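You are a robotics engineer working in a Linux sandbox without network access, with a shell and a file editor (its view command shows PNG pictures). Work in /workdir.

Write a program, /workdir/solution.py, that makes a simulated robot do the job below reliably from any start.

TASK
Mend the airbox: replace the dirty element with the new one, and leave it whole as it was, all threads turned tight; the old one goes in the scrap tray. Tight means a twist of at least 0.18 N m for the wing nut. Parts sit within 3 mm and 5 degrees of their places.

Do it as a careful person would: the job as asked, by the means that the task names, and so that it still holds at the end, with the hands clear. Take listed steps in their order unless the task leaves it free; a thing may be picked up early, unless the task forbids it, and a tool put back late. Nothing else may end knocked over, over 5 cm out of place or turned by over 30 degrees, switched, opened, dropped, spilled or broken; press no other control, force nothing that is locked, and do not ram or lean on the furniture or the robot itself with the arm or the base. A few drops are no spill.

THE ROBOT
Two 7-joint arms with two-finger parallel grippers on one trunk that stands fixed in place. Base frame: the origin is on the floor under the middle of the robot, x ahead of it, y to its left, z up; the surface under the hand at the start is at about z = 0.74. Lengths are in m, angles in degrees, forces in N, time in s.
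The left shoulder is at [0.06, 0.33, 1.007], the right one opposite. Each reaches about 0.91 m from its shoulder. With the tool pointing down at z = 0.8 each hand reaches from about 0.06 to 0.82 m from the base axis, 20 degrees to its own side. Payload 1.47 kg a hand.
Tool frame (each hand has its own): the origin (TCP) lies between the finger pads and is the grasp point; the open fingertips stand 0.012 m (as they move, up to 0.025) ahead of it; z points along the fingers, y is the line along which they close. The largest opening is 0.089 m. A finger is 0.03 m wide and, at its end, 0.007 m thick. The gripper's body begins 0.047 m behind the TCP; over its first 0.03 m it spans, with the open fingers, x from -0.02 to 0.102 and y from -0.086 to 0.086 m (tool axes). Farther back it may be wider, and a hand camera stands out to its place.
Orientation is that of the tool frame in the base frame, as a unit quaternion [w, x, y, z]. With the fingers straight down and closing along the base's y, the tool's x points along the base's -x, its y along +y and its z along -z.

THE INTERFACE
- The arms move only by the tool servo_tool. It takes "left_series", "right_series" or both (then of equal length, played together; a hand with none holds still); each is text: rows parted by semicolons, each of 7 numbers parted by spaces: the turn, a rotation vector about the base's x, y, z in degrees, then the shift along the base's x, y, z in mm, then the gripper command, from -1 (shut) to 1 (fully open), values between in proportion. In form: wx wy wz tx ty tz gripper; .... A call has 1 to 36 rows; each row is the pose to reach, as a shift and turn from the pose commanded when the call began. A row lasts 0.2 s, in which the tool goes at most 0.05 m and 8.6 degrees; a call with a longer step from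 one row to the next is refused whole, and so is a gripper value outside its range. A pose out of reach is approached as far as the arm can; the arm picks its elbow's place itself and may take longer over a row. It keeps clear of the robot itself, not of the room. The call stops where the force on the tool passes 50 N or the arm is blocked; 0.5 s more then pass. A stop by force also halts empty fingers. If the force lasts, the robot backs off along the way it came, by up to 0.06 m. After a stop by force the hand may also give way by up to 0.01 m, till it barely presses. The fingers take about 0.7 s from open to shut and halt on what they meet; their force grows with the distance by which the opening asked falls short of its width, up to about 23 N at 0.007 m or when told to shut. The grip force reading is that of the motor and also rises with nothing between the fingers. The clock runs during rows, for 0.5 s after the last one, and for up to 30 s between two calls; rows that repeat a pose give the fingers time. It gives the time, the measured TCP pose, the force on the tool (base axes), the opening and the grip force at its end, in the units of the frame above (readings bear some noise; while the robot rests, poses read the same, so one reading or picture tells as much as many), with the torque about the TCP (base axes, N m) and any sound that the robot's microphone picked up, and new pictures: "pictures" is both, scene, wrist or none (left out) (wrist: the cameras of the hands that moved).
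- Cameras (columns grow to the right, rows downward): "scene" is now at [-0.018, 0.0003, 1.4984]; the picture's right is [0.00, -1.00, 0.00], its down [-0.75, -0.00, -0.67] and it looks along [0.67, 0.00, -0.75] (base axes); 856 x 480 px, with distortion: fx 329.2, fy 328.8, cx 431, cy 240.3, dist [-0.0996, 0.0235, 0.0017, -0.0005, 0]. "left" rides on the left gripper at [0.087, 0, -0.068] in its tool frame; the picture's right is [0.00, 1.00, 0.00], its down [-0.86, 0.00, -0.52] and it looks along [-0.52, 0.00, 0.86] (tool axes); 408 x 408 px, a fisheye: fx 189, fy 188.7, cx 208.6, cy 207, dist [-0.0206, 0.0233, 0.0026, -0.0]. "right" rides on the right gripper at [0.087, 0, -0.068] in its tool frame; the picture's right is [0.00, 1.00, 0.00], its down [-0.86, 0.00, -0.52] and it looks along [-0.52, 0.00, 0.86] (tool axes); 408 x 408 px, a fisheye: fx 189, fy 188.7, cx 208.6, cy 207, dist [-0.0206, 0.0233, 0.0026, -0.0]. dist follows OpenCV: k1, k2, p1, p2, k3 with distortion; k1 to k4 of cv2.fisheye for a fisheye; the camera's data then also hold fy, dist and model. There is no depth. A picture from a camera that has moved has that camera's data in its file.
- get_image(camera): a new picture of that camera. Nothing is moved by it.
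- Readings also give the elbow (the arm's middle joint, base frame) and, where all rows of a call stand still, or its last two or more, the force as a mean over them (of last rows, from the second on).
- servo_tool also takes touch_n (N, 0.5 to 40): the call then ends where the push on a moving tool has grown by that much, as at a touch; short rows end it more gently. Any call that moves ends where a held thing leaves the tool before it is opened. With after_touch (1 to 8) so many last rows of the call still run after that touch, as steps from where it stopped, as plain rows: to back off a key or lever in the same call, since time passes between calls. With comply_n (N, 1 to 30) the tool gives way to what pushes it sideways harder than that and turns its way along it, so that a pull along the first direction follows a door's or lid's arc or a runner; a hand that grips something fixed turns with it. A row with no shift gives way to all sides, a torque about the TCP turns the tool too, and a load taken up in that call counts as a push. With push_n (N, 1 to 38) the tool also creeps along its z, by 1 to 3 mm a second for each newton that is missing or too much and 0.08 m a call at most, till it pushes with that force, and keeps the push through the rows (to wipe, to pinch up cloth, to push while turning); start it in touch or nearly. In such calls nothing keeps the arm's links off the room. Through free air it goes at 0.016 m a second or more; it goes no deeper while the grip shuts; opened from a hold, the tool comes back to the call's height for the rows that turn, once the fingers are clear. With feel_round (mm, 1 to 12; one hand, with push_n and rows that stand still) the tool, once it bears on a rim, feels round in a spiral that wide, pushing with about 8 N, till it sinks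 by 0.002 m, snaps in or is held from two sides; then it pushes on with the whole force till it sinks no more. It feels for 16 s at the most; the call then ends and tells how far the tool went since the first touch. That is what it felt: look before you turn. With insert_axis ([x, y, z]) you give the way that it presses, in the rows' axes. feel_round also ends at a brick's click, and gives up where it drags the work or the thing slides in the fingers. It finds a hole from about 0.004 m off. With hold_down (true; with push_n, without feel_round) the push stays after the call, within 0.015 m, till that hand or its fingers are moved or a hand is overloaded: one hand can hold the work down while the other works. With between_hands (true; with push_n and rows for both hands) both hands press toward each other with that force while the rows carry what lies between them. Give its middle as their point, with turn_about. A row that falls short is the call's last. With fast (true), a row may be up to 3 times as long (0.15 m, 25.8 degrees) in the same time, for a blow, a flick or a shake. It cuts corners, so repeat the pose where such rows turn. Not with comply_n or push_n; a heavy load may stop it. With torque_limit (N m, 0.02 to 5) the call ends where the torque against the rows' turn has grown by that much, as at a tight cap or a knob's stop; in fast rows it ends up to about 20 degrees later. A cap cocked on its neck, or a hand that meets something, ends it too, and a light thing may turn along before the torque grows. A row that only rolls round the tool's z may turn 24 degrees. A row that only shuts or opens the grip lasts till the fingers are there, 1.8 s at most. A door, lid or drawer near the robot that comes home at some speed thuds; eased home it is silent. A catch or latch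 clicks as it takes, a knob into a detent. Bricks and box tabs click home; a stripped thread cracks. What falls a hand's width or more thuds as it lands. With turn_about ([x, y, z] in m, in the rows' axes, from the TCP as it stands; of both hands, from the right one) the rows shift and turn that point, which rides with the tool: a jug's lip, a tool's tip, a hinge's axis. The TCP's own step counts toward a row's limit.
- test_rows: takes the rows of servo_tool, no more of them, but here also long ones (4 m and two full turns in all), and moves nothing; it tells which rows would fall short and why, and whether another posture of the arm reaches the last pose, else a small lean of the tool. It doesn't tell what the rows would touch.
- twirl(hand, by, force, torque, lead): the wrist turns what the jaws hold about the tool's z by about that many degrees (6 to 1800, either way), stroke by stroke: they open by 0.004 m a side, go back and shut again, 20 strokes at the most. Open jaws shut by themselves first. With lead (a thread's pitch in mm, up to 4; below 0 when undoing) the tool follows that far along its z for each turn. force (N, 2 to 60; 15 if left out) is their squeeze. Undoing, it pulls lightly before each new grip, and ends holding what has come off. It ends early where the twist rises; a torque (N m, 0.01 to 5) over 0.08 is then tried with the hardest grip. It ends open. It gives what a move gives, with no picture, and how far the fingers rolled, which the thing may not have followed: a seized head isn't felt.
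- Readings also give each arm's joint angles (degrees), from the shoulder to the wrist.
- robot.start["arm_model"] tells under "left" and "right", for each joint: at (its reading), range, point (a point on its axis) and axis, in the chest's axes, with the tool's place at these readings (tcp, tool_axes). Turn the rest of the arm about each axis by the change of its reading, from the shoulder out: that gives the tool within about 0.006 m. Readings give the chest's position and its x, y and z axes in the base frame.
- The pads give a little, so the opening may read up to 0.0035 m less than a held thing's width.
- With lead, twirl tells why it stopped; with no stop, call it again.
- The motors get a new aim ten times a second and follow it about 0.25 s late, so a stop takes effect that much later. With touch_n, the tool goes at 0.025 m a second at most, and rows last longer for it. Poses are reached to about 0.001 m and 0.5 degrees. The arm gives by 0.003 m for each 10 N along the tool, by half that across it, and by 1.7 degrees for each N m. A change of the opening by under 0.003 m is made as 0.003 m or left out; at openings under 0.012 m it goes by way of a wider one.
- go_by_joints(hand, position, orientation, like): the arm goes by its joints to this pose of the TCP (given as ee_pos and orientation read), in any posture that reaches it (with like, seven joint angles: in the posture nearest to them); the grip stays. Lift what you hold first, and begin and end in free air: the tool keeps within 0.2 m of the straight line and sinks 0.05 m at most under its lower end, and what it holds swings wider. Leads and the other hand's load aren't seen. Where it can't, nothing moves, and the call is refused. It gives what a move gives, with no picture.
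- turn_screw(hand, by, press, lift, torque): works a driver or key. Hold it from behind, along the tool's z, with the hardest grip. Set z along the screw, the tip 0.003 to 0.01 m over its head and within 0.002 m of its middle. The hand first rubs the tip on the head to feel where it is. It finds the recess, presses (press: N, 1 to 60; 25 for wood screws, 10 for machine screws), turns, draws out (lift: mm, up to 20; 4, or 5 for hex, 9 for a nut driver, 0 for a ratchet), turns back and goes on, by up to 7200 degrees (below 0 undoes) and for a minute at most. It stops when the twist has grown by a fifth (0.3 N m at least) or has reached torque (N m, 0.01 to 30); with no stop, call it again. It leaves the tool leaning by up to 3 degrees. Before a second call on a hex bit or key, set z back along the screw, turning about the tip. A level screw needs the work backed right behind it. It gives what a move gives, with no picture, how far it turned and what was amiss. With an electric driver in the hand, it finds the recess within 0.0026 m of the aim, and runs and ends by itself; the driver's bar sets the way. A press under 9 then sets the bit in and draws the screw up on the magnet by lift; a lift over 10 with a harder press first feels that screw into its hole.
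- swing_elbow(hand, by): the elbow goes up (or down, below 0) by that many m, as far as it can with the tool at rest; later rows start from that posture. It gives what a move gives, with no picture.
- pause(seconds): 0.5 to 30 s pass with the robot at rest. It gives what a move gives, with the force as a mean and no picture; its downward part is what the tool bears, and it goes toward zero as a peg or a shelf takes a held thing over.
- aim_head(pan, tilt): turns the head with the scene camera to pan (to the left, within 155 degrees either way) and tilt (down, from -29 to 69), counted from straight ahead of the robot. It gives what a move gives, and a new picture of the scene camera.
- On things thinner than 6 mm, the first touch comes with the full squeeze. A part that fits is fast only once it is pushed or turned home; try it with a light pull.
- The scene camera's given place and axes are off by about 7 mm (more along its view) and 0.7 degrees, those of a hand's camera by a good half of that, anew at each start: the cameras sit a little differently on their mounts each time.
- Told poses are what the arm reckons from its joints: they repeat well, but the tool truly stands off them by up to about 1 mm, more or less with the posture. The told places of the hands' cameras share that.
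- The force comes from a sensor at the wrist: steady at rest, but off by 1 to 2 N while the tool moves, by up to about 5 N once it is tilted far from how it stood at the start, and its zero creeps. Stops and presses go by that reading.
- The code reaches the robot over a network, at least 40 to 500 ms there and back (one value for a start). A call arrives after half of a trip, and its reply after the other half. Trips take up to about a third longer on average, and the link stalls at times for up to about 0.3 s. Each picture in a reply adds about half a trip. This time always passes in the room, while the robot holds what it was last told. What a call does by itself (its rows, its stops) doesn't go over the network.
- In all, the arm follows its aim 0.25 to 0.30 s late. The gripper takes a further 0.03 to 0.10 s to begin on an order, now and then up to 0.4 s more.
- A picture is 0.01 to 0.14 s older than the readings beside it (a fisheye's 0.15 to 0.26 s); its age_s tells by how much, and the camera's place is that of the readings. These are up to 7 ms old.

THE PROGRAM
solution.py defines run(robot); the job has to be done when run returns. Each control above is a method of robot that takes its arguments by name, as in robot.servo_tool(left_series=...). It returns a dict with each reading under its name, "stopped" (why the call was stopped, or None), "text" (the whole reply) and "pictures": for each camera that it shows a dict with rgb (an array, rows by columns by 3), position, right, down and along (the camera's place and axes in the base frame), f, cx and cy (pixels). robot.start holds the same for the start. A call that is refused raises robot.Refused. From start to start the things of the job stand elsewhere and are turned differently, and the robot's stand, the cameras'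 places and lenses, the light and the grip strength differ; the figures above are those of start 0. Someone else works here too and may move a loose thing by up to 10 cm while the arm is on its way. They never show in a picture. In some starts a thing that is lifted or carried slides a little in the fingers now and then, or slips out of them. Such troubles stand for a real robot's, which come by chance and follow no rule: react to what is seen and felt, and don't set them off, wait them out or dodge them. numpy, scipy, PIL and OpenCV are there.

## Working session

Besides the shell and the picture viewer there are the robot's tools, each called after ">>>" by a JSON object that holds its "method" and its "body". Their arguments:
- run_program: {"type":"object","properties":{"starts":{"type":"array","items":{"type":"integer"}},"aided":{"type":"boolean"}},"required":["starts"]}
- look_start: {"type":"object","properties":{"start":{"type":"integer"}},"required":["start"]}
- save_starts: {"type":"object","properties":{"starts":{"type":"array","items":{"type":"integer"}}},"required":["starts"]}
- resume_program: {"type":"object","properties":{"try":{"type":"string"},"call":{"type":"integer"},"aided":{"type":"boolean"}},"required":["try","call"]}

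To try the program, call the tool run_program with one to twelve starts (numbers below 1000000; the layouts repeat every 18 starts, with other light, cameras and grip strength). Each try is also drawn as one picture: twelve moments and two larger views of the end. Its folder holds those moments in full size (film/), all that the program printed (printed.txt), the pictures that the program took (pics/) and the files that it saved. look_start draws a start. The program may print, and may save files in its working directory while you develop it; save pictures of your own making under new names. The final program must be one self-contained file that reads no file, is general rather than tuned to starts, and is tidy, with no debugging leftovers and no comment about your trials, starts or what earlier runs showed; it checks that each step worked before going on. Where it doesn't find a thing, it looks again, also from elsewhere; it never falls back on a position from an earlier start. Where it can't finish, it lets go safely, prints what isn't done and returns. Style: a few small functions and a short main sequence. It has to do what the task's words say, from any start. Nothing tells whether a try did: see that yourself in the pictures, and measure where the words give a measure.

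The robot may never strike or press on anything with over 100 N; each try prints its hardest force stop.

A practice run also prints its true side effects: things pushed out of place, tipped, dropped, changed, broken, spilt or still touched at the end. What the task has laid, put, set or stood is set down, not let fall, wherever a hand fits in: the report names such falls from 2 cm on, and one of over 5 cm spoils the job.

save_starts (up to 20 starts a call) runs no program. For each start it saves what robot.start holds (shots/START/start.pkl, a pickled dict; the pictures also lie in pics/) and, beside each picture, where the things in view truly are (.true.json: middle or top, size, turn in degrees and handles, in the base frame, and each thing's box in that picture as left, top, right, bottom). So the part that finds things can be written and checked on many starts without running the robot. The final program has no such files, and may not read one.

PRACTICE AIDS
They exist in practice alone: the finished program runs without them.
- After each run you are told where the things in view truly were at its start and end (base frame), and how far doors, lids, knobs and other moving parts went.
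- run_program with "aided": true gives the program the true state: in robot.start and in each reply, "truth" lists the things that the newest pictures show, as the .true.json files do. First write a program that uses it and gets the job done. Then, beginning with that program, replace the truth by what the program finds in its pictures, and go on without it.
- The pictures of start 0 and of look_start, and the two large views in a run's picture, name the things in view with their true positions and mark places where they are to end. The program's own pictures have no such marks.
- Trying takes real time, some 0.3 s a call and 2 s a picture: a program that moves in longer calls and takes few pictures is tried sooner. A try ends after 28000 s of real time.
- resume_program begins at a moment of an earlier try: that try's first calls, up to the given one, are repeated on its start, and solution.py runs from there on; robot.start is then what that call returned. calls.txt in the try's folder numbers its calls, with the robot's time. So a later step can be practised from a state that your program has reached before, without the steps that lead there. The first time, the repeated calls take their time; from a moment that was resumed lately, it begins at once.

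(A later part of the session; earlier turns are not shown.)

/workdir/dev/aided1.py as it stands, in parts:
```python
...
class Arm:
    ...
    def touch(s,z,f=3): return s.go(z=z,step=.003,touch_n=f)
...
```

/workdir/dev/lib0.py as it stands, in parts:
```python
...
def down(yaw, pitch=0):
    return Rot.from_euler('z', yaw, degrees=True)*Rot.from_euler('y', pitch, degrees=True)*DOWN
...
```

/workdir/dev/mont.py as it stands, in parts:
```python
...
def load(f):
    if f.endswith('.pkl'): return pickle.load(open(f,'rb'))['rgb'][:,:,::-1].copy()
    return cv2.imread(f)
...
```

View /workdir/start0/pics/000_scene.png

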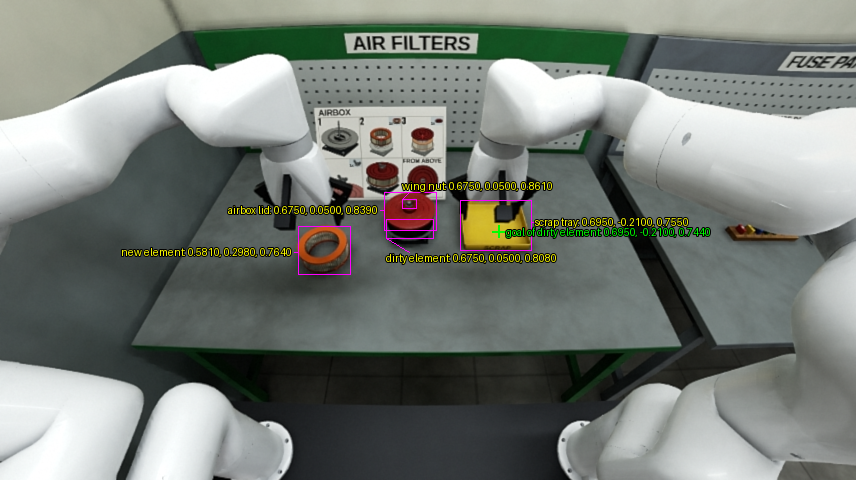

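Create /workdir/dev/main.py:
```python
"""Mends the airbox: nut and lid off, dirty element to the scrap tray, new element, lid and nut on.

Lengths are in m and angles in degrees. A thing's foot is the middle of its underside.
"""
from dataclasses import dataclass

import cv2
import numpy as np
from scipy.ndimage import gaussian_filter, gaussian_filter1d, map_coordinates
from scipy.optimize import least_squares
from scipy.spatial.transform import Rotation

UP = np.array([0.0, 0.0, 1.0])
TRIES = 8  # rounds allowed for each step
TRAVEL = 0.19  # height of the hand over the bench at which a load clears the stud
REACH = 0.68  # from the shoulder, with the fingers straight down
PLAY = 0.021  # how much wider than a thing the fingers open
LID_TOUCH = 0.1158  # height of the hand over the bench when open fingertips rest on the fitted lid
PINCH = 0.038  # height of the hand over the nut's foot when it holds the flats of the wings
PITCH = 0.001
THREAD = 0.006  # how far the nut travels on the stud
TIGHT = 0.4  # N m
CELL = 0.003  # grid of the colour search


class Mishap(Exception):
    """Something went wrong that another round may put right."""


def heading(angle):
    angle = np.radians(angle)
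    return np.stack([np.cos(angle), np.sin(angle), 0 * angle], -1)


def apart(a, b):
    """Distance as seen from above."""
    return np.linalg.norm((a - b)[..., :2], axis=-1)


def fingers_down(yaw):
    return Rotation.from_euler("yz", [180, yaw], degrees=True)


# Seeing


class View:
    """A picture and its camera; mount is the camera's shift and turn from its told place."""

    def __init__(self, picture, mount=np.zeros(6)):
        told = np.array([picture["right"], picture["down"], picture["along"]])
        self.picture, self.rgb = picture, picture["rgb"].astype(np.float32)
        self.origin = picture["position"] + mount[:3] @ told
        self.axes = Rotation.from_rotvec(mount[3:]).as_matrix() @ told

    def project(self, points):
        lens, k = self.picture, self.picture["dist"]
        local = (points - self.origin) @ self.axes.T
        off = np.linalg.norm(local[..., :2], axis=-1, keepdims=True) + 1e-12
        angle = np.arctan2(off, local[..., 2:])
        if lens["model"] == "fisheye":
            xy = local[..., :2] / off * angle * np.polyval([*k[::-1], 1], angle**2)
        else:
            r, skew = np.tan(np.minimum(angle, 1.2)), np.array([k[3], k[2]])
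            xy = local[..., :2] / off * r
            xy = xy * (np.polyval([k[4], k[1], k[0], 1], r**2) + 2 * (xy @ skew)[..., None]) + skew * r**2
        return xy * [lens["f"], lens["fy"]] + [lens["cx"], lens["cy"]]

    def coloured(self, hues):
        """The pixels in a range of hues, or the black ones if there is no range."""
        hue, strength, value = cv2.split(cv2.cvtColor(cv2.GaussianBlur(self.rgb, (3, 3), 0), cv2.COLOR_RGB2HSV))
        if hues is None:
            return np.float32(value < 0.35 * np.percentile(value, 75))
        return np.float32(((hue - hues[0]) % 360 < hues[1] - hues[0]) & (strength > 0.5) & (value > 35))


def sample(image, pixels):
    return map_coordinates(image, [pixels[..., 1], pixels[..., 0]], order=1)


def grid(half, step):
    ticks = np.arange(-round(half / step), round(half / step) + 1) * step
    return np.stack(np.meshgrid(ticks, ticks, [0], indexing="ij"), -1)[:, :, 0]


def match(view, thing, around, reach, levels):
    """Where the thing's colour best fills its outline, as (score, foot, index of the outline)."""
    mask, outlines = view.coloured(thing.hues), thing.outlines()
    margin, best = len(outlines[0]) // 2, (0, around, 0)
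    for level in levels:
        feet = grid(reach + margin * CELL, CELL) + [*around[:2], level]
        plan = sample(mask, view.project(feet + thing.mark * UP))
        for index, inside in enumerate(outlines):
            pattern = np.float32(inside / inside.sum() - ~inside / (~inside).sum())
            fit = cv2.matchTemplate(plan, pattern, cv2.TM_CCORR)
            i, j = np.unravel_index(fit.argmax(), fit.shape)
            if fit[i, j] > best[0]:
                best = fit[i, j], feet[i + margin, j + margin], index
    return best


def posed(points, pose):
    """A part's own points in the room; the pose is its foot and its tilt about x and y (radians)."""
    return pose[:3] + points @ Rotation.from_rotvec([*pose[3:], 0]).as_matrix().T


def rim_edges(view, part, pose, reach):
    """Colour edges near a round part's rims: rows of (point of the part, pixel, outward normal)."""
    image = -view.rgb.max(2) if part.hues is None else view.rgb[..., 0] - view.rgb[..., 1]
    angles, steps, edges = np.arange(0, 360, 3.0), np.arange(-reach, reach + 0.1, 0.25), []
    for radius, side in part.rims():
        points = radius * heading(angles) + part.mark * UP
        wall_shows = side * ((view.origin - posed(points, pose)) * heading(angles)).sum(1) > 0
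        points[wall_shows, 2] -= part.skirt
        pixels = view.project(posed(points, pose))
        along = view.project(posed(points + 0.001 * heading(angles + 90), pose)) - pixels
        normal = side * along[:, ::-1] * [-1, 1] / np.linalg.norm(along, axis=1, keepdims=True)
        profile = sample(image, pixels[:, None] + steps[:, None] * normal[:, None])
        fall = -4 * gaussian_filter1d(profile, 3, order=1, mode="nearest")
        peak, height = steps[fall.argmax(1), None], fall.max(1, keepdims=True)
        weight = np.maximum(fall - 0.6 * height, 1e-9) * (abs(steps - peak) < 2)
        pixels += (weight @ steps / weight.sum(1))[:, None] * normal
        edges.append(np.c_[points, pixels, normal][((height > 6) & (abs(peak) < reach))[:, 0]])
    return np.vstack(edges)


def misfit(view, pose, edges):
    return ((view.project(posed(edges[:, :3], pose)) - edges[:, 3:5]) * edges[:, 5:]).sum(1)


def fit_rims(view, part, foot):
    """The pose of a round part near this foot, and the share of its rims that the picture bears out."""
    start = pose = np.r_[foot, 0, 0]
    for reach in (10, 6, 3, 3):
        edges = rim_edges(view, part, pose, reach)
        pose = least_squares(lambda p: np.r_[misfit(view, p, edges), (p - start) * [50, 50, 50, 20, 20]],
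                             pose, loss="cauchy", f_scale=reach / 6, x_scale=[1, 1, 1, 10, 10]).x
    return pose, (abs(misfit(view, pose, edges)) < 0.7).sum() / (120 * len(part.rims()))


def calibrate(pictures, lid, level):
    """From pictures taken round the lid: the camera's mount and the lid's foot, whose level is known."""
    def pose(x):
        return np.r_[x[6:], level, 0, 0]

    def errors(x):
        return np.concatenate([misfit(View(p, x[:6]), pose(x), e) for p, e in zip(pictures, edges)])

    feet = [match(View(p), lid, lid.foot, 0.06, [level])[1] for p in pictures]
    x = np.r_[np.zeros(6), np.mean(feet, 0)[:2]]
    for reach in (14, 7, 3, 3):
        edges = [rim_edges(View(p, x[:6]), lid, pose(x), reach) for p in pictures]
        x = least_squares(lambda x: np.r_[errors(x), 100 * x[:6]], x,
                          loss="cauchy", f_scale=reach / 6, x_scale=0.001).x
    if (abs(errors(x)) < 0.7).sum() < 60 * len(pictures):
        raise Mishap("the views of the lid do not agree")
    return x[:6], pose(x)[:3]


def dark_hole(view, around, reach):
    """The darkest spot with bare metal all round it, and its contrast."""
    points = grid(reach + 0.005, 0.0005) + around
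    pixels = view.project(points)
    most, least = (gaussian_filter(sample(image, pixels), 1.5) for image in (view.rgb.max(2), view.rgb.min(2)))
    metal = least * (least > 0.6 * most)
    ring = np.min([np.roll(metal, np.rint(10 * heading(a)[:2]).astype(int), (0, 1)) for a in range(0, 360, 30)], 0)
    fit, points = gaussian_filter((ring - most) / (ring + 20), 1)[10:-10, 10:-10], points[10:-10, 10:-10]
    near = apart(points, points.reshape(-1, 3)[fit.argmax()]) < 0.003
    weight = np.maximum(fit - 0.7 * fit.max(), 1e-9) * near
    return np.tensordot(weight, points, 2) / weight.sum(), fit.max()


def wing_angle(views, foot):
    """The direction of the nut's wings: that in which their outline lies on edges in the pictures."""
    angles, score = np.arange(0, 360, 2.0), 0
    outline = np.array([(9, 15), (12, 21), (14, 21), (16, 21), (18, 18), (19, 15), (18, 11)]) / 1000
    points = np.array([foot + r * heading(angles) + face * heading(angles + 90) + z * UP
                       for r, z in outline for face in (-0.0025, 0.0025)])
    for view in views:
        smooth = gaussian_filter(np.log(view.rgb + 20), (0.7, 0.7, 0))
        slope = np.sqrt(np.square(np.gradient(smooth, axis=(0, 1))).sum((0, 3)))
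        score += np.log(sample(slope, view.project(points)) + 0.02).mean(0).reshape(2, -1).sum(0)
    return angles[gaussian_filter1d(score, 2, mode="wrap").argmax()]


# The things


@dataclass(eq=False)
class Thing:
    """Sizes of a thing, and where it was last seen."""

    name: str
    outer: float  # radius
    mark: float  # height over the foot of the rim or hole that it is known by
    grip: float = 0  # height of the hand over the foot
    width: float = 0  # between the fingers
    seat: float = 0  # height of the foot over the bench when on the airbox
    hues: tuple = None
    inner: float = 0  # radius of an element's bore
    skirt: float = 0  # how far the rim's colour runs down the side
    foot: np.ndarray = None
    tilt: tuple = (0, 0)
    angle: float = 0

    def lean(self):
        return np.degrees(np.hypot(*self.tilt))

    def grip_yaw(self, arm):
        return arm.facing(self.foot)

    def grip_point(self, arm, yaw):
        """Where the hand takes it: in the middle, or by the near wall of an element."""
        wall = (self.inner + self.outer) / 2 if self.inner else 0
        return posed(wall * heading(yaw + 90 * arm.side) + self.grip * UP, np.r_[self.foot, self.tilt])


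class Round(Thing):
    def rims(self):
        return [(self.outer, 1), (self.inner, -1)] if self.inner else [(self.outer, 1)]

    def outlines(self):
        r = np.linalg.norm(grid(self.outer + 0.012, CELL), axis=-1)
        return [(r >= self.inner) & (r <= self.outer)]

    def haunts(self, axis, around):
        return [(around, 0.16, axis[2] + np.arange(0, self.seat + 0.04, 0.0145))]

    def recognise(self, view, around, reach, levels):
        score, foot, _ = match(view, self, around, reach, levels)
        pose, support = fit_rims(view, self, foot)
        if score < 0.25 or support < 0.35:
            return False
        self.foot, self.tilt = pose[:3], tuple(pose[3:])
        return True


class Tray(Thing):
    HALF, FLOOR = 0.1, 0.004

    def outlines(self):
        points = grid(0.15, CELL)
        return [(abs(points @ heading(np.array([a, a + 90])).T) < self.HALF).all(-1) for a in range(0, 90, 5)]

    def haunts(self, axis, around):
        return [(around, 0.16, [axis[2]])]

    def recognise(self, view, around, reach, levels):
        score, foot, index = match(view, self, around, reach, levels)
        if score < 0.3:
            return False
        self.foot, self.angle = foot, 5 * index
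        return True

    def contains(self, part):
        offset = heading(self.angle + np.array([0, 90])) @ (part.foot - self.foot)
        return max(abs(offset)) < self.HALF - part.outer and part.lean() < 5


class Nut(Thing):
    on_thread = True

    def grip_yaw(self, arm):
        """The fingers close on the tips of the wings, which leaves the hole in view."""
        return arm.side * (45 + (arm.side * (self.angle + 90) - 45) % 180)

    def haunts(self, axis, around):
        """On the stud, on the lid or on the bench."""
        return [(axis, 0.003, [axis[2] + 0.12]), (axis, 0.07, [axis[2] + 0.095]), (around, 0.16, [axis[2]])]

    def recognise(self, view, around, reach, levels):
        hole, contrast = dark_hole(view, np.r_[around[:2], levels[0] + self.mark], reach)
        if contrast < 0.3:
            return False
        self.foot = hole - self.mark * UP
        self.angle = wing_angle([view], self.foot)
        return True


# Moving


class Arm:
    """One arm, whose fingers always point straight down."""

    def __init__(self, robot, name, bench):
        self.robot, self.name, self.readings = robot, name, robot.start
        self.side = 1 if name == "left" else -1
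        self.shoulder = np.array([0.06, 0.33 * self.side, 0])
        self.mount = np.zeros(6)
        self.axis = bench * UP  # where the stud's axis meets the bench, as this arm reckons it
        self.opening = 0.089
        self.held = self.offset = self.held_width = None

    def read(self, key):
        return np.array(self.readings[f"{self.name}_{key}"])

    @property
    def position(self):
        return self.read("ee_pos")

    @property
    def orientation(self):
        return Rotation.from_quat(np.roll(self.read("orientation"), -1))

    @property
    def yaw(self):
        """The hand's turn about the vertical, counted on past half a turn as the wrist joint is."""
        x, y, _ = self.orientation.apply([-1, 0, 0])
        rough = self.side * (self.read("joint angles")[6] + 150)
        return rough + (np.degrees(np.arctan2(y, x)) - rough + 180) % 360 - 180

    def facing(self, point):
        """The yaw at which the fingers close along the line from the shoulder to the point."""
        x, y, _ = point - self.shoulder
        return np.degrees(np.arctan2(y, x)) + 90 * self.side

    def within(self, point, reach=REACH):
        excess = max(1 - reach / apart(point, self.shoulder), 0)
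        return point - excess * (point - self.shoulder) * [1, 1, 0]

    def picture(self):
        return self.robot.get_image(camera=self.name)["pictures"][self.name]

    def view(self):
        return View(self.picture(), self.mount)

    def play(self, rows, **guard):
        """Runs rows of (turn, shift in mm) and tells whether the guard ended them."""
        text = ";".join(" ".join(f"{v:.3f}" for v in (*row, self.opening / 0.0445 - 1)) for row in rows)
        self.readings = self.robot.servo_tool(**{f"{self.name}_series": text}, **guard)
        stopped, thing = self.readings["stopped"], self.held
        if thing:
            thing.foot = self.position + self.orientation.apply(self.offset)
            if "left the tool" in (stopped or "") or self.read("opening") < 0.75 * self.held_width:
                self.held = None
                raise Mishap(f"the {thing.name} slipped out of the fingers")
        if stopped and not guard:
            raise Mishap(stopped)
        return bool(stopped)

    def go(self, point, yaw=None, step=0.035, **guard):
        shift, turn = point - self.position, 0 if yaw is None else yaw - self.yaw
        upright = fingers_down(self.yaw) * self.orientation.inv()
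        count = int(np.ceil(max(np.linalg.norm(shift) / step, abs(turn) / 8.2, 1)))
        rows = [np.r_[(Rotation.from_euler("z", turn * f, degrees=True) * upright).as_rotvec(degrees=True),
                      1000 * f * shift] for f in np.arange(1, count + 1) / count]
        return self.play(rows + rows[-1:], **guard)

    def rise(self, level=0):
        level = max(level, self.axis[2] + TRAVEL)
        if level > self.position[2] + 0.003:
            self.go(np.r_[self.position[:2], level], step=0.02)

    def travel(self, point, yaw, opening=None):
        """Up, across and down to the point."""
        self.rise(point[2])
        self.opening = opening or self.opening
        self.go(np.r_[point[:2], max(point[2], self.position[2])], yaw)
        if point[2] < self.position[2] - 0.003:
            self.go(point, yaw, step=0.025)

    def roll(self, by, **guard):
        """Turns about the vertical and follows the thread."""
        count = int(np.ceil(abs(by) / 7))
        return self.play([f * np.array([0, 0, by, 0, 0, by / 0.36 * PITCH])
                          for f in np.arange(1, count + 1) / count], **guard)

    def jaws(self, opening):
        self.opening = opening
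        self.play([np.zeros(6)])

    def hold(self, thing):
        self.offset = self.orientation.inv().apply(thing.foot - self.position)
        self.held, self.held_width = thing, self.read("opening")

    def release(self):
        self.held = None
        self.jaws(min(self.read("opening") + PLAY, 0.089))

    def rest(self):
        home = np.array([0.33, 0.47 * self.side, self.axis[2] + 0.29])
        if apart(home, self.position) > 0.01:
            self.travel(home, 60 * self.side, 0.089)


class Shop:
    """The robot and all that it knows of the bench."""

    def __init__(self, robot, bench=0.74):
        self.robot, self.arms = robot, [Arm(robot, name, bench) for name in ("left", "right")]
        element = dict(outer=0.07, inner=0.0495, mark=0.048, grip=0.051, width=0.021, seat=0.044)
        self.new = Round("new element", hues=(13, 38), skirt=0.004, **element)
        self.old = Round("dirty element", skirt=0.048, **element)
        self.lid = Round("lid", 0.076, mark=0.006, grip=0.035, width=0.039, seat=0.087, hues=(-15, 13), skirt=0.006)
        self.nut = Nut("wing nut", 0.019, mark=0.0105, grip=0.028, width=0.038, seat=0.111)
        self.tray = Tray("scrap tray", 0.13, mark=0.025, hues=(38, 68))
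        self.airbox = bench * UP

    def arm_for(self, *points):
        """The arm best placed for these points; the other one gets out of the way."""
        arm, other = sorted(self.arms, key=lambda a: apart(np.array(points), a.shoulder).max())
        other.rest()
        return arm


def overviews(shop):
    yield View(shop.robot.get_image(camera="scene")["pictures"]["scene"])
    for arm in shop.arms:
        yield arm.view()
    for pan in (25, -25, 0):
        yield View(shop.robot.aim_head(pan=pan, tilt=48)["pictures"]["scene"])


def scan(shop, things, views):
    """Searches the whole bench for coloured things and returns those that no view showed."""
    for view in views:
        for thing in list(things):
            levels = shop.airbox[2] + np.unique([0, thing.seat])
            score, foot, _ = match(view, thing, np.array([0.55, 0, 0]), 0.6, levels)
            if score > 0.55:
                thing.foot = foot
                things.remove(thing)
        if not things:
            break
    return things


def find(shop, arm, thing):
    """Looks for a thing from above where it last was, then from round about, then over the whole bench."""
    last = thing.foot
    for shift in ([0, 0, 0], [-0.1, 0, 0], [-0.03, 0.12, 0], [-0.03, -0.12, 0]):
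        yaw = arm.facing(last + shift)
        over = np.r_[(thing.grip_point(arm, yaw) + shift)[:2], arm.axis[2] + TRAVEL]
        arm.travel(arm.within(over), yaw, None if arm.held else thing.width + PLAY)
        view = arm.view()
        if any(thing.recognise(view, *haunt) for haunt in thing.haunts(arm.axis, last + shift)):
            return
    if thing is not shop.nut:
        arm.rest()
        scan(shop, [thing], overviews(shop))
    raise Mishap(f"the {thing.name} is not where it was")


def confirm(arm, thing):
    """Looks again at a thing that should not have moved."""
    last = thing.foot
    if not thing.recognise(arm.view(), last, 0.012, [last[2]]) or apart(thing.foot, last) > 0.007:
        raise Mishap(f"the {thing.name} has moved")


def grasp(arm, thing):
    yaw = thing.grip_yaw(arm)
    arm.travel(thing.grip_point(arm, yaw) + 0.045 * UP, yaw, thing.width + PLAY)
    confirm(arm, thing)
    yaw += (thing.grip_yaw(arm) - yaw + 90) % 180 - 90
    if arm.go(thing.grip_point(arm, yaw), yaw, step=0.005, touch_n=5):
        raise Mishap(f"the fingers met something on the way to the {thing.name}")
    confirm(arm, thing)
    arm.jaws(0)
    if abs(arm.read("opening") - thing.width) > 0.005:
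        raise Mishap(f"the fingers missed the {thing.name}")
    confirm(arm, thing)
    arm.hold(thing)


def lower(arm, foot, yaw, feel=False):
    """Carries the held thing over the goal and lowers it till it bears, feeling for its seat if asked."""
    thing, goal = arm.held, foot - fingers_down(yaw).apply(arm.offset)
    sag = thing.outer * np.sin(np.radians(thing.lean()))
    arm.travel(goal + (0.033 + sag) * UP, yaw)
    arm.go(goal - 0.008 * UP, step=0.003, touch_n=3)
    if feel:
        arm.play(np.zeros((3, 6)), push_n=5, feel_round=4)
    if arm.position[2] > goal[2] + 0.012 + sag:
        raise Mishap(f"the {thing.name} came down on something")


def free_spot(shop, arm, thing):
    """The place in front of the airbox that leaves this thing most room."""
    others = [(t.foot, t.outer) for t in (shop.new, shop.old, shop.lid, shop.nut, shop.tray) if t is not thing]
    radius = 0.21
    if thing is shop.nut:
        radius = 0.27
        others.append((free_spot(shop, arm, shop.lid), shop.lid.outer))
    spots = [arm.within(spot, 0.6) for spot in arm.axis + radius * heading(np.arange(135, 226, 3.0))]
    return max(spots, key=lambda spot: min(apart(spot, foot) - outer for foot, outer in others))


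def set_aside(shop, arm):
    """Sets the held thing down on free bench."""
    scan(shop, [t for t in (shop.new, shop.tray) if t is not arm.held], [next(overviews(shop))])
    spot = free_spot(shop, arm, arm.held)
    by_flats = arm.held_width < 0.01
    lower(arm, spot, 150 * arm.side if by_flats else arm.facing(spot))
    arm.release()


def on_bench(arm, thing):
    return thing.foot[2] < arm.axis[2] + 0.008 and apart(thing.foot, arm.axis) > 0.18


# The wing nut


def stroke(arm, nut, sense, **guard):
    """Takes the wings by their flats and turns them up to half a turn (sense 1 undoes)."""
    end = 150 * arm.side + 90 * sense
    by = sense * (10 + (sense * (end - nut.angle) - 10) % 180)
    arm.opening = nut.width + PLAY
    arm.go(np.r_[arm.axis[:2], nut.foot[2] + PINCH], end - by)
    arm.jaws(0)
    if not 0.002 < arm.read("opening") < 0.01:
        raise Mishap("the fingers missed the wings")
    before, yaw = arm.position, arm.yaw
    stopped = arm.roll(by, **guard)
    if abs(arm.yaw - yaw) > 160:
        arm.axis[:2] = (before + arm.position + 2 * arm.axis)[:2] / 4  # the hand has swung round the stud
    nut.angle, nut.foot = arm.yaw, np.r_[arm.axis[:2], nut.foot[2] + (arm.yaw - yaw) / 360 * PITCH]
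    return stopped


def comes_off(arm):
    """Pulls lightly at the nut."""
    level = arm.position[2]
    arm.play([[0, 0, 0, 0, 0, 5]] * 2)
    return arm.position[2] > level + 0.002 and arm.read("ft_force")[2] > -3 and arm.read("opening") > 0.002


def face_wings(arm, nut):
    """Looks at the nut on the stud from two sides for the direction of its wings."""
    views = []
    for yaw in (110, 170):
        arm.travel(arm.axis + TRAVEL * UP, yaw * arm.side, nut.width + PLAY)
        views.append(arm.view())
    nut.angle = wing_angle(views, nut.foot)


def unscrew(arm, nut):
    """Turns the nut till it comes off, and keeps hold of it."""
    face_wings(arm, nut)
    for _ in range(24):
        stroke(arm, nut, 1)
        if comes_off(arm):
            nut.on_thread, nut.foot = False, arm.position - PINCH * UP
            return arm.hold(nut)
        arm.jaws(nut.width + PLAY)
    raise Mishap("the wing nut does not come off")


def start_thread(arm, nut):
    """Feels the held nut onto the stud and turns it till the thread has taken."""
    start = arm.axis + (nut.seat + THREAD) * UP
    lower(arm, start, 150 * arm.side + 90, feel=True)
    arm.roll(-180)
    if comes_off(arm):
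        raise Mishap("the thread has not taken")
    arm.release()
    nut.on_thread, nut.foot = True, start - PITCH / 2 * UP


def screw_down(arm, nut):
    """Turns the nut down, the last bit in small steps, and tells whether it got tight."""
    face_wings(arm, nut)
    for _ in range(24):
        if stroke(arm, nut, -1, torque_limit=0.15):
            for _ in range(10):
                arm.roll(-2.5)
                if arm.read("torque")[2] > TIGHT:
                    arm.release()
                    return True
            nut.angle = arm.yaw
        arm.jaws(nut.width + PLAY)
        nut.foot[2] = max(nut.foot[2], arm.axis[2] + nut.seat)
    return False


# The steps. Each is called round after round until it finds its work done and returns True.


def tour(shop, arm):
    """Pictures of the lid from several sides and heights."""
    stand, pictures = arm.within(shop.airbox, 0.64), []
    arm.rise()
    for turn, height in ((0, 0.23), (0, 0.165), (90, 0.165), (90, 0.23), (180, 0.19)):
        arm.go(stand + height * UP, arm.facing(stand) + turn * arm.side)
        pictures.append(arm.picture())
    return pictures


def survey(shop):
    """Finds the things, sets both hand cameras right on the lid and takes the lid's height by touch."""
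    lid, tours = shop.lid, {}
    for arm in shop.arms:
        arm.rest()
    for thing in scan(shop, [lid, shop.new, shop.tray], overviews(shop)):
        raise Mishap(f"the {thing.name} is not to be seen")
    shop.airbox[:2] = lid.foot[:2]
    lead = shop.arm_for(shop.airbox)
    for arm in sorted(shop.arms, key=lambda a: a is lead):
        tours[arm] = tour(shop, arm)
        if arm is not lead:
            arm.rest()
    _, foot = calibrate(tours[lead], lid, shop.airbox[2] + lid.seat)
    lead.travel(foot + 0.05 * UP, lead.yaw, lid.width + PLAY)
    if not lead.go(foot + 0.01 * UP, step=0.003, touch_n=3):
        raise Mishap("the fingers did not feel the lid")
    shop.airbox[2] = lead.position[2] - LID_TOUCH
    for arm in shop.arms:
        arm.mount, lid.foot = calibrate(tours[arm], lid, shop.airbox[2] + lid.seat)
        arm.axis = lid.foot - lid.seat * UP
    for part in (shop.old, shop.nut):
        part.foot = lead.axis + part.seat * UP
    return True


def remove_nut(shop):
    nut, arm = shop.nut, shop.arm_for(shop.airbox)
    if nut.on_thread:
        unscrew(arm, nut)
    else:
        find(shop, arm, nut)
        if on_bench(arm, nut):
            return True
        grasp(arm, nut)
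    set_aside(shop, arm)


def remove_lid(shop):
    lid, arm = shop.lid, shop.arm_for(shop.airbox)
    find(shop, arm, lid)
    if on_bench(arm, lid):
        return True
    grasp(arm, lid)
    set_aside(shop, arm)


def scrap_element(shop):
    old, tray = shop.old, shop.tray
    arm = shop.arm_for(old.foot, tray.foot)
    find(shop, arm, old)
    if old.foot[2] < tray.foot[2] + tray.FLOOR + 0.006:
        find(shop, arm, tray)
        if tray.contains(old):
            return True
    grasp(arm, old)
    find(shop, arm, tray)
    lower(arm, tray.foot + tray.FLOOR * UP, arm.facing(tray.foot))
    arm.release()


def fit(shop, part):
    arm = shop.arm_for(part.foot, shop.airbox)
    seat = arm.axis + part.seat * UP
    find(shop, arm, part)
    if apart(part.foot, seat) < 0.003 and part.foot[2] < seat[2] + 0.002 and part.lean() < 1.5:
        return True
    grasp(arm, part)
    if part.lean() > 5:
        raise Mishap(f"the {part.name} hangs askew in the fingers")
    lower(arm, seat, arm.facing(seat), feel=True)
    arm.release()


def fasten_nut(shop):
    nut = shop.nut
    arm = shop.arm_for(nut.foot, shop.airbox)
    if not nut.on_thread:
        find(shop, arm, nut)
        grasp(arm, nut)
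        start_thread(arm, nut)
    if screw_down(arm, nut) and nut.foot[2] < arm.axis[2] + nut.seat + 2 * PITCH:
        return True
    unscrew(arm, nut)
    raise Mishap("the wing nut did not go down on the lid")


def let_go(shop):
    """Sets down whatever a hand still holds, and opens and lifts the hands."""
    for arm in shop.arms:
        if arm.held:
            set_aside(shop, arm)
        elif arm.opening == 0:
            arm.release()
        arm.rise()


def persist(shop, step, *arguments):
    for _ in range(TRIES):
        try:
            let_go(shop)
            if step(shop, *arguments):
                return True
        except (Mishap, shop.robot.Refused) as trouble:
            print(f"Trying again: {trouble}")
    return False


def withdraw(shop):
    for arm in shop.arms:
        arm.rest()
    return True


def run(robot):
    shop = Shop(robot)
    steps = [
        ("find the airbox, the new element and the tray", survey),
        ("take off the wing nut", remove_nut),
        ("take off the lid", remove_lid),
        ("put the dirty element in the scrap tray", scrap_element),
        ("fit the new element", fit, shop.new),
        ("fit the lid", fit, shop.lid),
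        ("turn the wing nut tight", fasten_nut),
    ]
    while steps and persist(shop, *steps[0][1:]):
        steps.pop(0)
    if not persist(shop, withdraw):
        steps.append(("take the hands away",))
    print("Not done: " + "; ".join(step[0] for step in steps) if steps else "The airbox is mended.")
```

```text
New file created successfully at /workdir/dev/main.py
```

```bash
cd /workdir; cat > dev/harness.py <<'E'


# ---- dev harness
import pickle as _pk
_LOG=open('log.txt','w'); _PICS=[]; _T={}
np.set_printoptions(precision=1,suppress=True,linewidth=220)
def _log(*a): print(*a,file=_LOG,flush=True)
def _truth(r,name):
    name={'lid':'airbox lid'}.get(name,name)
    for t in r.get('truth') or []:
        if t['name']==name and 'centre' in t: return t
_H={'lid':.012,'wing nut':.0105,'new element':.024,'dirty element':.024,'scrap tray':.015}
_play=Arm.play
def _p(self,rows,**g):
    held=self.held
    try: return _play(self,rows,**g)
    finally:
        r=self.readings; msg=''
        t=_truth(r,held.name) if held else None
        if t: msg='HELD %s err %s tilt %s'%(held.name,(np.array(t['centre'])-_H[held.name]*UP-held.foot)*1000,t['tilt'])
        n=_truth(r,'wing nut')
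        if n and apart(np.array(n['centre']),self.position)<.01: msg+=' nut z %s yaw %s'%(n['centre'][2],n['yaw'])
        _log('%.0f %s'%(r['clock'],self.name[0]),self.position*1000,'yaw %.0f op %.1f'%(self.yaw,self.read('opening')*1000),'F',self.read('ft_force'),'Tz',self.read('torque')[2],'J7',self.read('joint angles')[6],list(g),msg,(r['stopped'] or '')[15:100],r.get('sound') or '')
Arm.play=_p
def _pic(self):
    r=self.robot.get_image(camera=self.name); _T.update(truth=r.get('truth')); return r['pictures'][self.name]
Arm.picture=_pic
for _c in (Round,Nut,Tray):
    def _w(f):
        def g(self,view,around,reach,levels):
            ok=f(self,view,around,reach,levels); t=_truth(_T,self.name)
            _log('  SEE',self.name,ok,'reach',reach,self.foot*1000,'lean %.1f ang %.0f'%(self.lean(),self.angle),t and ('err',(self.foot+_H[self.name]*UP-t['centre'])*1000,t['yaw'],t['tilt']))
            return ok
        return g
    _c.recognise=_w(_c.recognise)
_persist=persist
def persist(shop,step,*a):
    _log('STEP',step.__name__,[x.axis*1000 for x in shop.arms],[x.mount[:3]*1000 for x in shop.arms] if step is remove_nut else '',shop.nut.foot if shop.nut.foot is None else shop.nut.foot*1000)
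    return _persist(shop,step,*a)
_mi=Mishap.__init__
def _m(self,*a): _log('MISHAP',*a); Exception.__init__(self,*a)
Mishap.__init__=_m
E
cat dev/main.py dev/harness.py > solution.py; python3 -c "
import solution as s, numpy as np
print(s.fingers_down(30).as_matrix().round(2), (s.Rotation.from_euler('z',30,degrees=True)*s.Rotation.from_quat([0,1,0,0])).as_matrix().round(2))
import pickle
class R: pass
r=R(); r.start=pickle.load(open('shots/3/start.pkl','rb')); sh=s.Shop(r)
print(s.scan(sh,[sh.lid,sh.new,sh.tray],[s.View(r.start['pictures']['scene'])]),sh.lid.foot*1000,sh.new.foot*1000,sh.tray.foot*1000)
"; rm -f log.txt
```

```text
[[-0.9 -0.5  0. ]
 [-0.5  0.9  0. ]
 [-0.   0.  -1. ]] [[-0.9 -0.5  0. ]
 [-0.5  0.9  0. ]
 [-0.   0.  -1. ]]
[] [586. 105. 827.] [664. 324. 784.] [ 610. -150.  740.]
```

```bash
cd /workdir; python3 - <<'E'
s=open('dev/main.py').read()
a=s.index('def scan('); b=s.index('def find(')
s=s[:a]+'''def scan(levels, views):
    """Searches the whole bench for things, each at its level, and returns those that no view showed."""
    missing = list(levels)
    for view in views:
        for thing in list(missing):
            score, foot, _ = match(view, thing, np.array([0.55, 0, 0]), 0.6, [levels[thing]])
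            if score > 0.55:
                thing.foot = foot
                missing.remove(thing)
        if not missing:
            break
    return missing


'''+s[b:]
s=s.replace("scan(shop, [thing], overviews(shop))","scan({thing: arm.axis[2]}, overviews(shop))")
s=s.replace("scan(shop, [t for t in (shop.new, shop.tray) if t is not arm.held], [next(overviews(shop))])","scan({t: arm.axis[2] for t in (shop.new, shop.tray) if t is not arm.held}, [next(overviews(shop))])")
s=s.replace("    lid, tours = shop.lid, {}\n","    lid, bench, tours = shop.lid, shop.airbox[2], {}\n")
s=s.replace("scan(shop, [lid, shop.new, shop.tray], overviews(shop))","scan({lid: bench + lid.seat, shop.new: bench, shop.tray: bench}, overviews(shop))")
s=s.replace("calibrate(tours[lead], lid, shop.airbox[2] + lid.seat)\n    lead.tr","calibrate(tours[lead], lid, bench + lid.seat)\n    lead.tr")
open('dev/main.py','w').write(s)
E
cat dev/main.py dev/harness.py > solution.py
```

```text
(no output)
```

>>> {"method": "run_program", "body": {"starts": [4,1], "aided": true}}

```text
start 4: the program ran to its end; ended at 733 s after 293 calls; force stops 0; side effects: none; picture: runs/012_start4/film.png
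truly, at the start (base frame, m): new element middle [0.512, 0.423, 0.764], turned -97.0 degrees; airbox lid middle [0.575, 0.05, 0.839], turned -90.0 degrees; wing nut middle [0.575, 0.05, 0.861], turned -90.0 degrees; dirty element middle [0.575, 0.05, 0.808], turned -90.0 degrees; scrap tray top [0.595, -0.21, 0.744], turned -90.0 degrees; scrap tray middle [0.595, -0.21, 0.755], turned -90.0 degrees
truly, at the end (base frame, m): new element middle [0.575, 0.05, 0.808], turned -134.0 degrees; airbox lid middle [0.574, 0.05, 0.839], turned -90.0 degrees; wing nut middle [0.575, 0.05, 0.861], turned 131.0 degrees; dirty element middle [0.595, -0.21, 0.768], turned -112.0 degrees; scrap tray top [0.595, -0.21, 0.744], turned -90.0 degrees
Trying again: stopped in row 7 (left hand): the held thing left the tool; the commanded pose is now the measured one
Trying again: stopped in row 7 (left hand): the held thing left the tool; the commanded pose is now the measured one
Trying again: stopped in row 6 (left hand): the held thing left the tool; the commanded pose is now the measured one
The airbox is mended.

start 1: the program ran to its end; ended at 694 s after 288 calls; force stops 0; side effects: none; picture: runs/012_start1/film.png
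truly, at the start (base frame, m): new element middle [0.628, 0.079, 0.764], turned -70.0 degrees; airbox lid middle [0.625, -0.1, 0.839], turned -90.0 degrees; wing nut middle [0.625, -0.1, 0.861], turned -90.0 degrees; dirty element middle [0.625, -0.1, 0.808], turned -90.0 degrees; scrap tray top [0.645, -0.36, 0.744], turned -90.0 degrees
truly, at the end (base frame, m): new element middle [0.625, -0.101, 0.808], turned -83.0 degrees; airbox lid middle [0.624, -0.1, 0.839], turned -92.0 degrees; wing nut middle [0.625, -0.1, 0.861], turned -169.0 degrees; dirty element middle [0.644, -0.357, 0.768], turned -114.0 degrees; scrap tray top [0.645, -0.36, 0.744], turned -90.0 degrees; scrap tray middle [0.645, -0.36, 0.755], turned -90.0 degrees
Trying again: stopped in row 6 (right hand): the held thing left the tool; the commanded pose is now the measured one
Trying again: the lid slipped out of the fingers
Trying again: the wing nut has moved
The airbox is mended.
```

```bash
cd /workdir; cat > dev/sh.sh <<'E'
#!/bin/bash
# sh.sh run from to
sed -n "$2,$3p" /workdir/runs/$1/log.txt | sed 's/  */ /g; s/\[ /[/g; s/ \[\]//; s/array//g; s/the force on the tool changed by as much as was asked.*/TOUCH/; s/; the commanded.*//' | cut -c1-190
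E
chmod +x dev/sh.sh; grep -n 'STEP\|MISHAP' runs/012_start4/log.txt | cut -c1-200; dev/sh.sh 012_start4 18 46
```

```text
1:STEP survey [array([  0.,   0., 740.]), array([  0.,   0., 740.])]  None
21:STEP remove_nut [array([575.3,  50.8, 739.9]), array([575.3,  49.6, 739.9])] [array([-3.4, -4.5,  7.9]), array([-0. , -2.1,  2.7])] [575.3  50.8 850.9]
47:MISHAP stopped in row 7 (left hand): the held thing left the tool; the commanded pose is now the measured one
75:MISHAP stopped in row 7 (left hand): the held thing left the tool; the commanded pose is now the measured one
103:MISHAP stopped in row 6 (left hand): the held thing left the tool; the commanded pose is now the measured one
123:STEP remove_lid [array([575.8,  50.2, 739.9]), array([575.3,  49.6, 739.9])]  [374.7 232.4 739.9]
141:STEP scrap_element [array([575.8,  50.2, 739.9]), array([575.3,  49.6, 739.9])]  [374.7 232.4 739.9]
166:STEP fit [array([575.8,  50.2, 739.9]), array([575.3,  49.6, 739.9])]  [374.7 232.4 739.9]
188:STEP fit [array([575.8,  50.2, 739.9]), array([575.3,  49.6, 739.9])]  [374.7 232.4 739.9]
207:STEP fasten_nut [array([575.8,  50.2, 739.9]), array([575.3,  49.6, 739.9])]  [374.7 232.4 739.9]
282:STEP withdraw [array([576.1,  50.1, 739.9]), array([575.3,  49.6, 739.9])]  [576.1  50.1 850.9]
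51 l [575.4 51. 929.9] yaw 242 op 60.2 F [0.1 0.5 -0.1] Tz 0.01 J7 66.1 nut z 0.861 yaw -90.0 
52 l [575.1 50.5 876.9] yaw 242 op 60.2 F [-0.4 0.4 -0.1] Tz 0.0 J7 64.1 nut z 0.861 yaw -90.0 
55 l [575.7 50.5 855.7] yaw 242 op 60.2 F [0. 0.6 0.2] Tz 0.01 J7 63.8 ['touch_n'] nut z 0.861 yaw -90.0 10 (left hand): TOUCH
STEP remove_nut [([575.3, 50.8, 739.9]), ([575.3, 49.6, 739.9])] [([-3.4, -4.5, 7.9]), ([-0. , -2.1, 2.7])] [575.3 50.8 850.9]
57 l [575.2 50.7 929.8] yaw 242 op 60.2 F [-0.3 0.4 -0.1] Tz 0.0 J7 67.0 nut z 0.861 yaw -90.0 
62 l [575.6 50.4 929.9] yaw 110 op 60.2 F [0.2 0.9 0.3] Tz 0.01 J7 -54.4 nut z 0.861 yaw -90.0 
65 l [575.1 51.2 929.5] yaw 170 op 60.2 F [0. 0.5 -0.5] Tz 0.01 J7 0.2 nut z 0.861 yaw -90.0 
68 l [575. 50.7 889.3] yaw 90 op 60.2 F [-0.1 0.5 -0.3] Tz 0.01 J7 -74.6 nut z 0.861 yaw -90.0 
70 l [575.5 50.7 889.4] yaw 90 op 3.8 F [1.4 0.9 -0.2] Tz 0.03 J7 -74.6 nut z 0.861 yaw -90.0 
76 l [575.7 49.9 889.9] yaw 240 op 3.8 F [1. -1.9 -0.2] Tz -0.03 J7 63.3 nut z 0.862 yaw 60.0 
77 l [575.7 49.9 889.9] yaw 240 op 3.8 F [4.6 -3.1 -8.6] Tz -0.03 J7 63.4 nut z 0.862 yaw 60.0 
79 l [574.5 50.6 889.9] yaw 240 op 58.9 F [0.3 0.6 0. ] Tz 0.0 J7 63.5 nut z 0.862 yaw 60.0 
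84 l [575.9 51.1 894.1] yaw 60 op 58.9 F [0.1 0.6 -0.7] Tz 0.0 J7 -102.8 nut z 0.862 yaw 60.0 
86 l [576.2 51. 894.1] yaw 60 op 3.8 F [0.8 0.4 -0.5] Tz 0.0 J7 -102.7 nut z 0.862 yaw 60.0 
92 l [575.2 49.6 894.3] yaw 240 op 3.8 F [-2.7 -0.8 -0.4] Tz -0.03 J7 63.9 nut z 0.862 yaw -120.0 
93 l [575.2 49.5 894.3] yaw 240 op 3.8 F [1. -2.1 -8.8] Tz -0.03 J7 64.1 nut z 0.862 yaw -120.0 
95 l [575. 50. 894.1] yaw 240 op 58.9 F [-0.3 0.4 -0.4] Tz 0.0 J7 64.1 nut z 0.862 yaw -120.0 
100 l [576.7 51.6 895.9] yaw 60 op 58.9 F [0.2 0.5 -0.2] Tz 0.01 J7 -102.6 nut z 0.862 yaw -120.0 
102 l [576.6 51.7 895.5] yaw 60 op 3.5 F [-0.7 0.6 0.1] Tz -0.02 J7 -102.5 nut z 0.862 yaw -120.0 
108 l [574.8 49. 896.1] yaw 240 op 3.5 F [-3.6 -0.9 1. ] Tz -0.03 J7 64.3 nut z 0.863 yaw 60.0 
109 l [574.7 49.1 896.1] yaw 240 op 3.5 F [0.7 -3.5 -8.1] Tz -0.01 J7 64.3 nut z 0.863 yaw 60.0 
111 l [575. 49.3 896.3] yaw 240 op 58.9 F [0.1 0.6 -0.3] Tz 0.0 J7 64.5 nut z 0.863 yaw 60.0 
117 l [577.9 53.2 895.1] yaw 59 op 58.9 F [0.3 0. -0.6] Tz 0.0 J7 -102.4 nut z 0.863 yaw 60.0 
118 l [577.5 53.3 894.8] yaw 59 op 3.8 F [-1.1 0.8 -0.4] Tz -0.03 J7 -102.3 nut z 0.863 yaw 59.0 
124 l [574.1 47.8 895.1] yaw 239 op 3.8 F [-5.3 -3.9 0.4] Tz -0.01 J7 63.8 nut z 0.863 yaw -121.0 
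126 l [574. 47.8 895.1] yaw 239 op 3.8 F [-1.7 -4.7 -7.5] Tz 0.01 J7 63.9 nut z 0.863 yaw -121.0 
128 l [574.1 47.7 895.2] yaw 239 op 58.2 F [0. 0.7 -0.4] Tz 0.01 J7 64.0 nut z 0.863 yaw -121.0 
133 l [578.9 55.2 896.3] yaw 60 op 58.2 F [-0.2 0.4 0.1] Tz 0.01 J7 -102.7 nut z 0.863 yaw -121.0 
134 l [578.9 55.3 896.2] yaw 60 op 3.8 F [-0.3 0.4 0. ] Tz 0.01 J7 -102.6 nut z 0.863 yaw -120.0 
```

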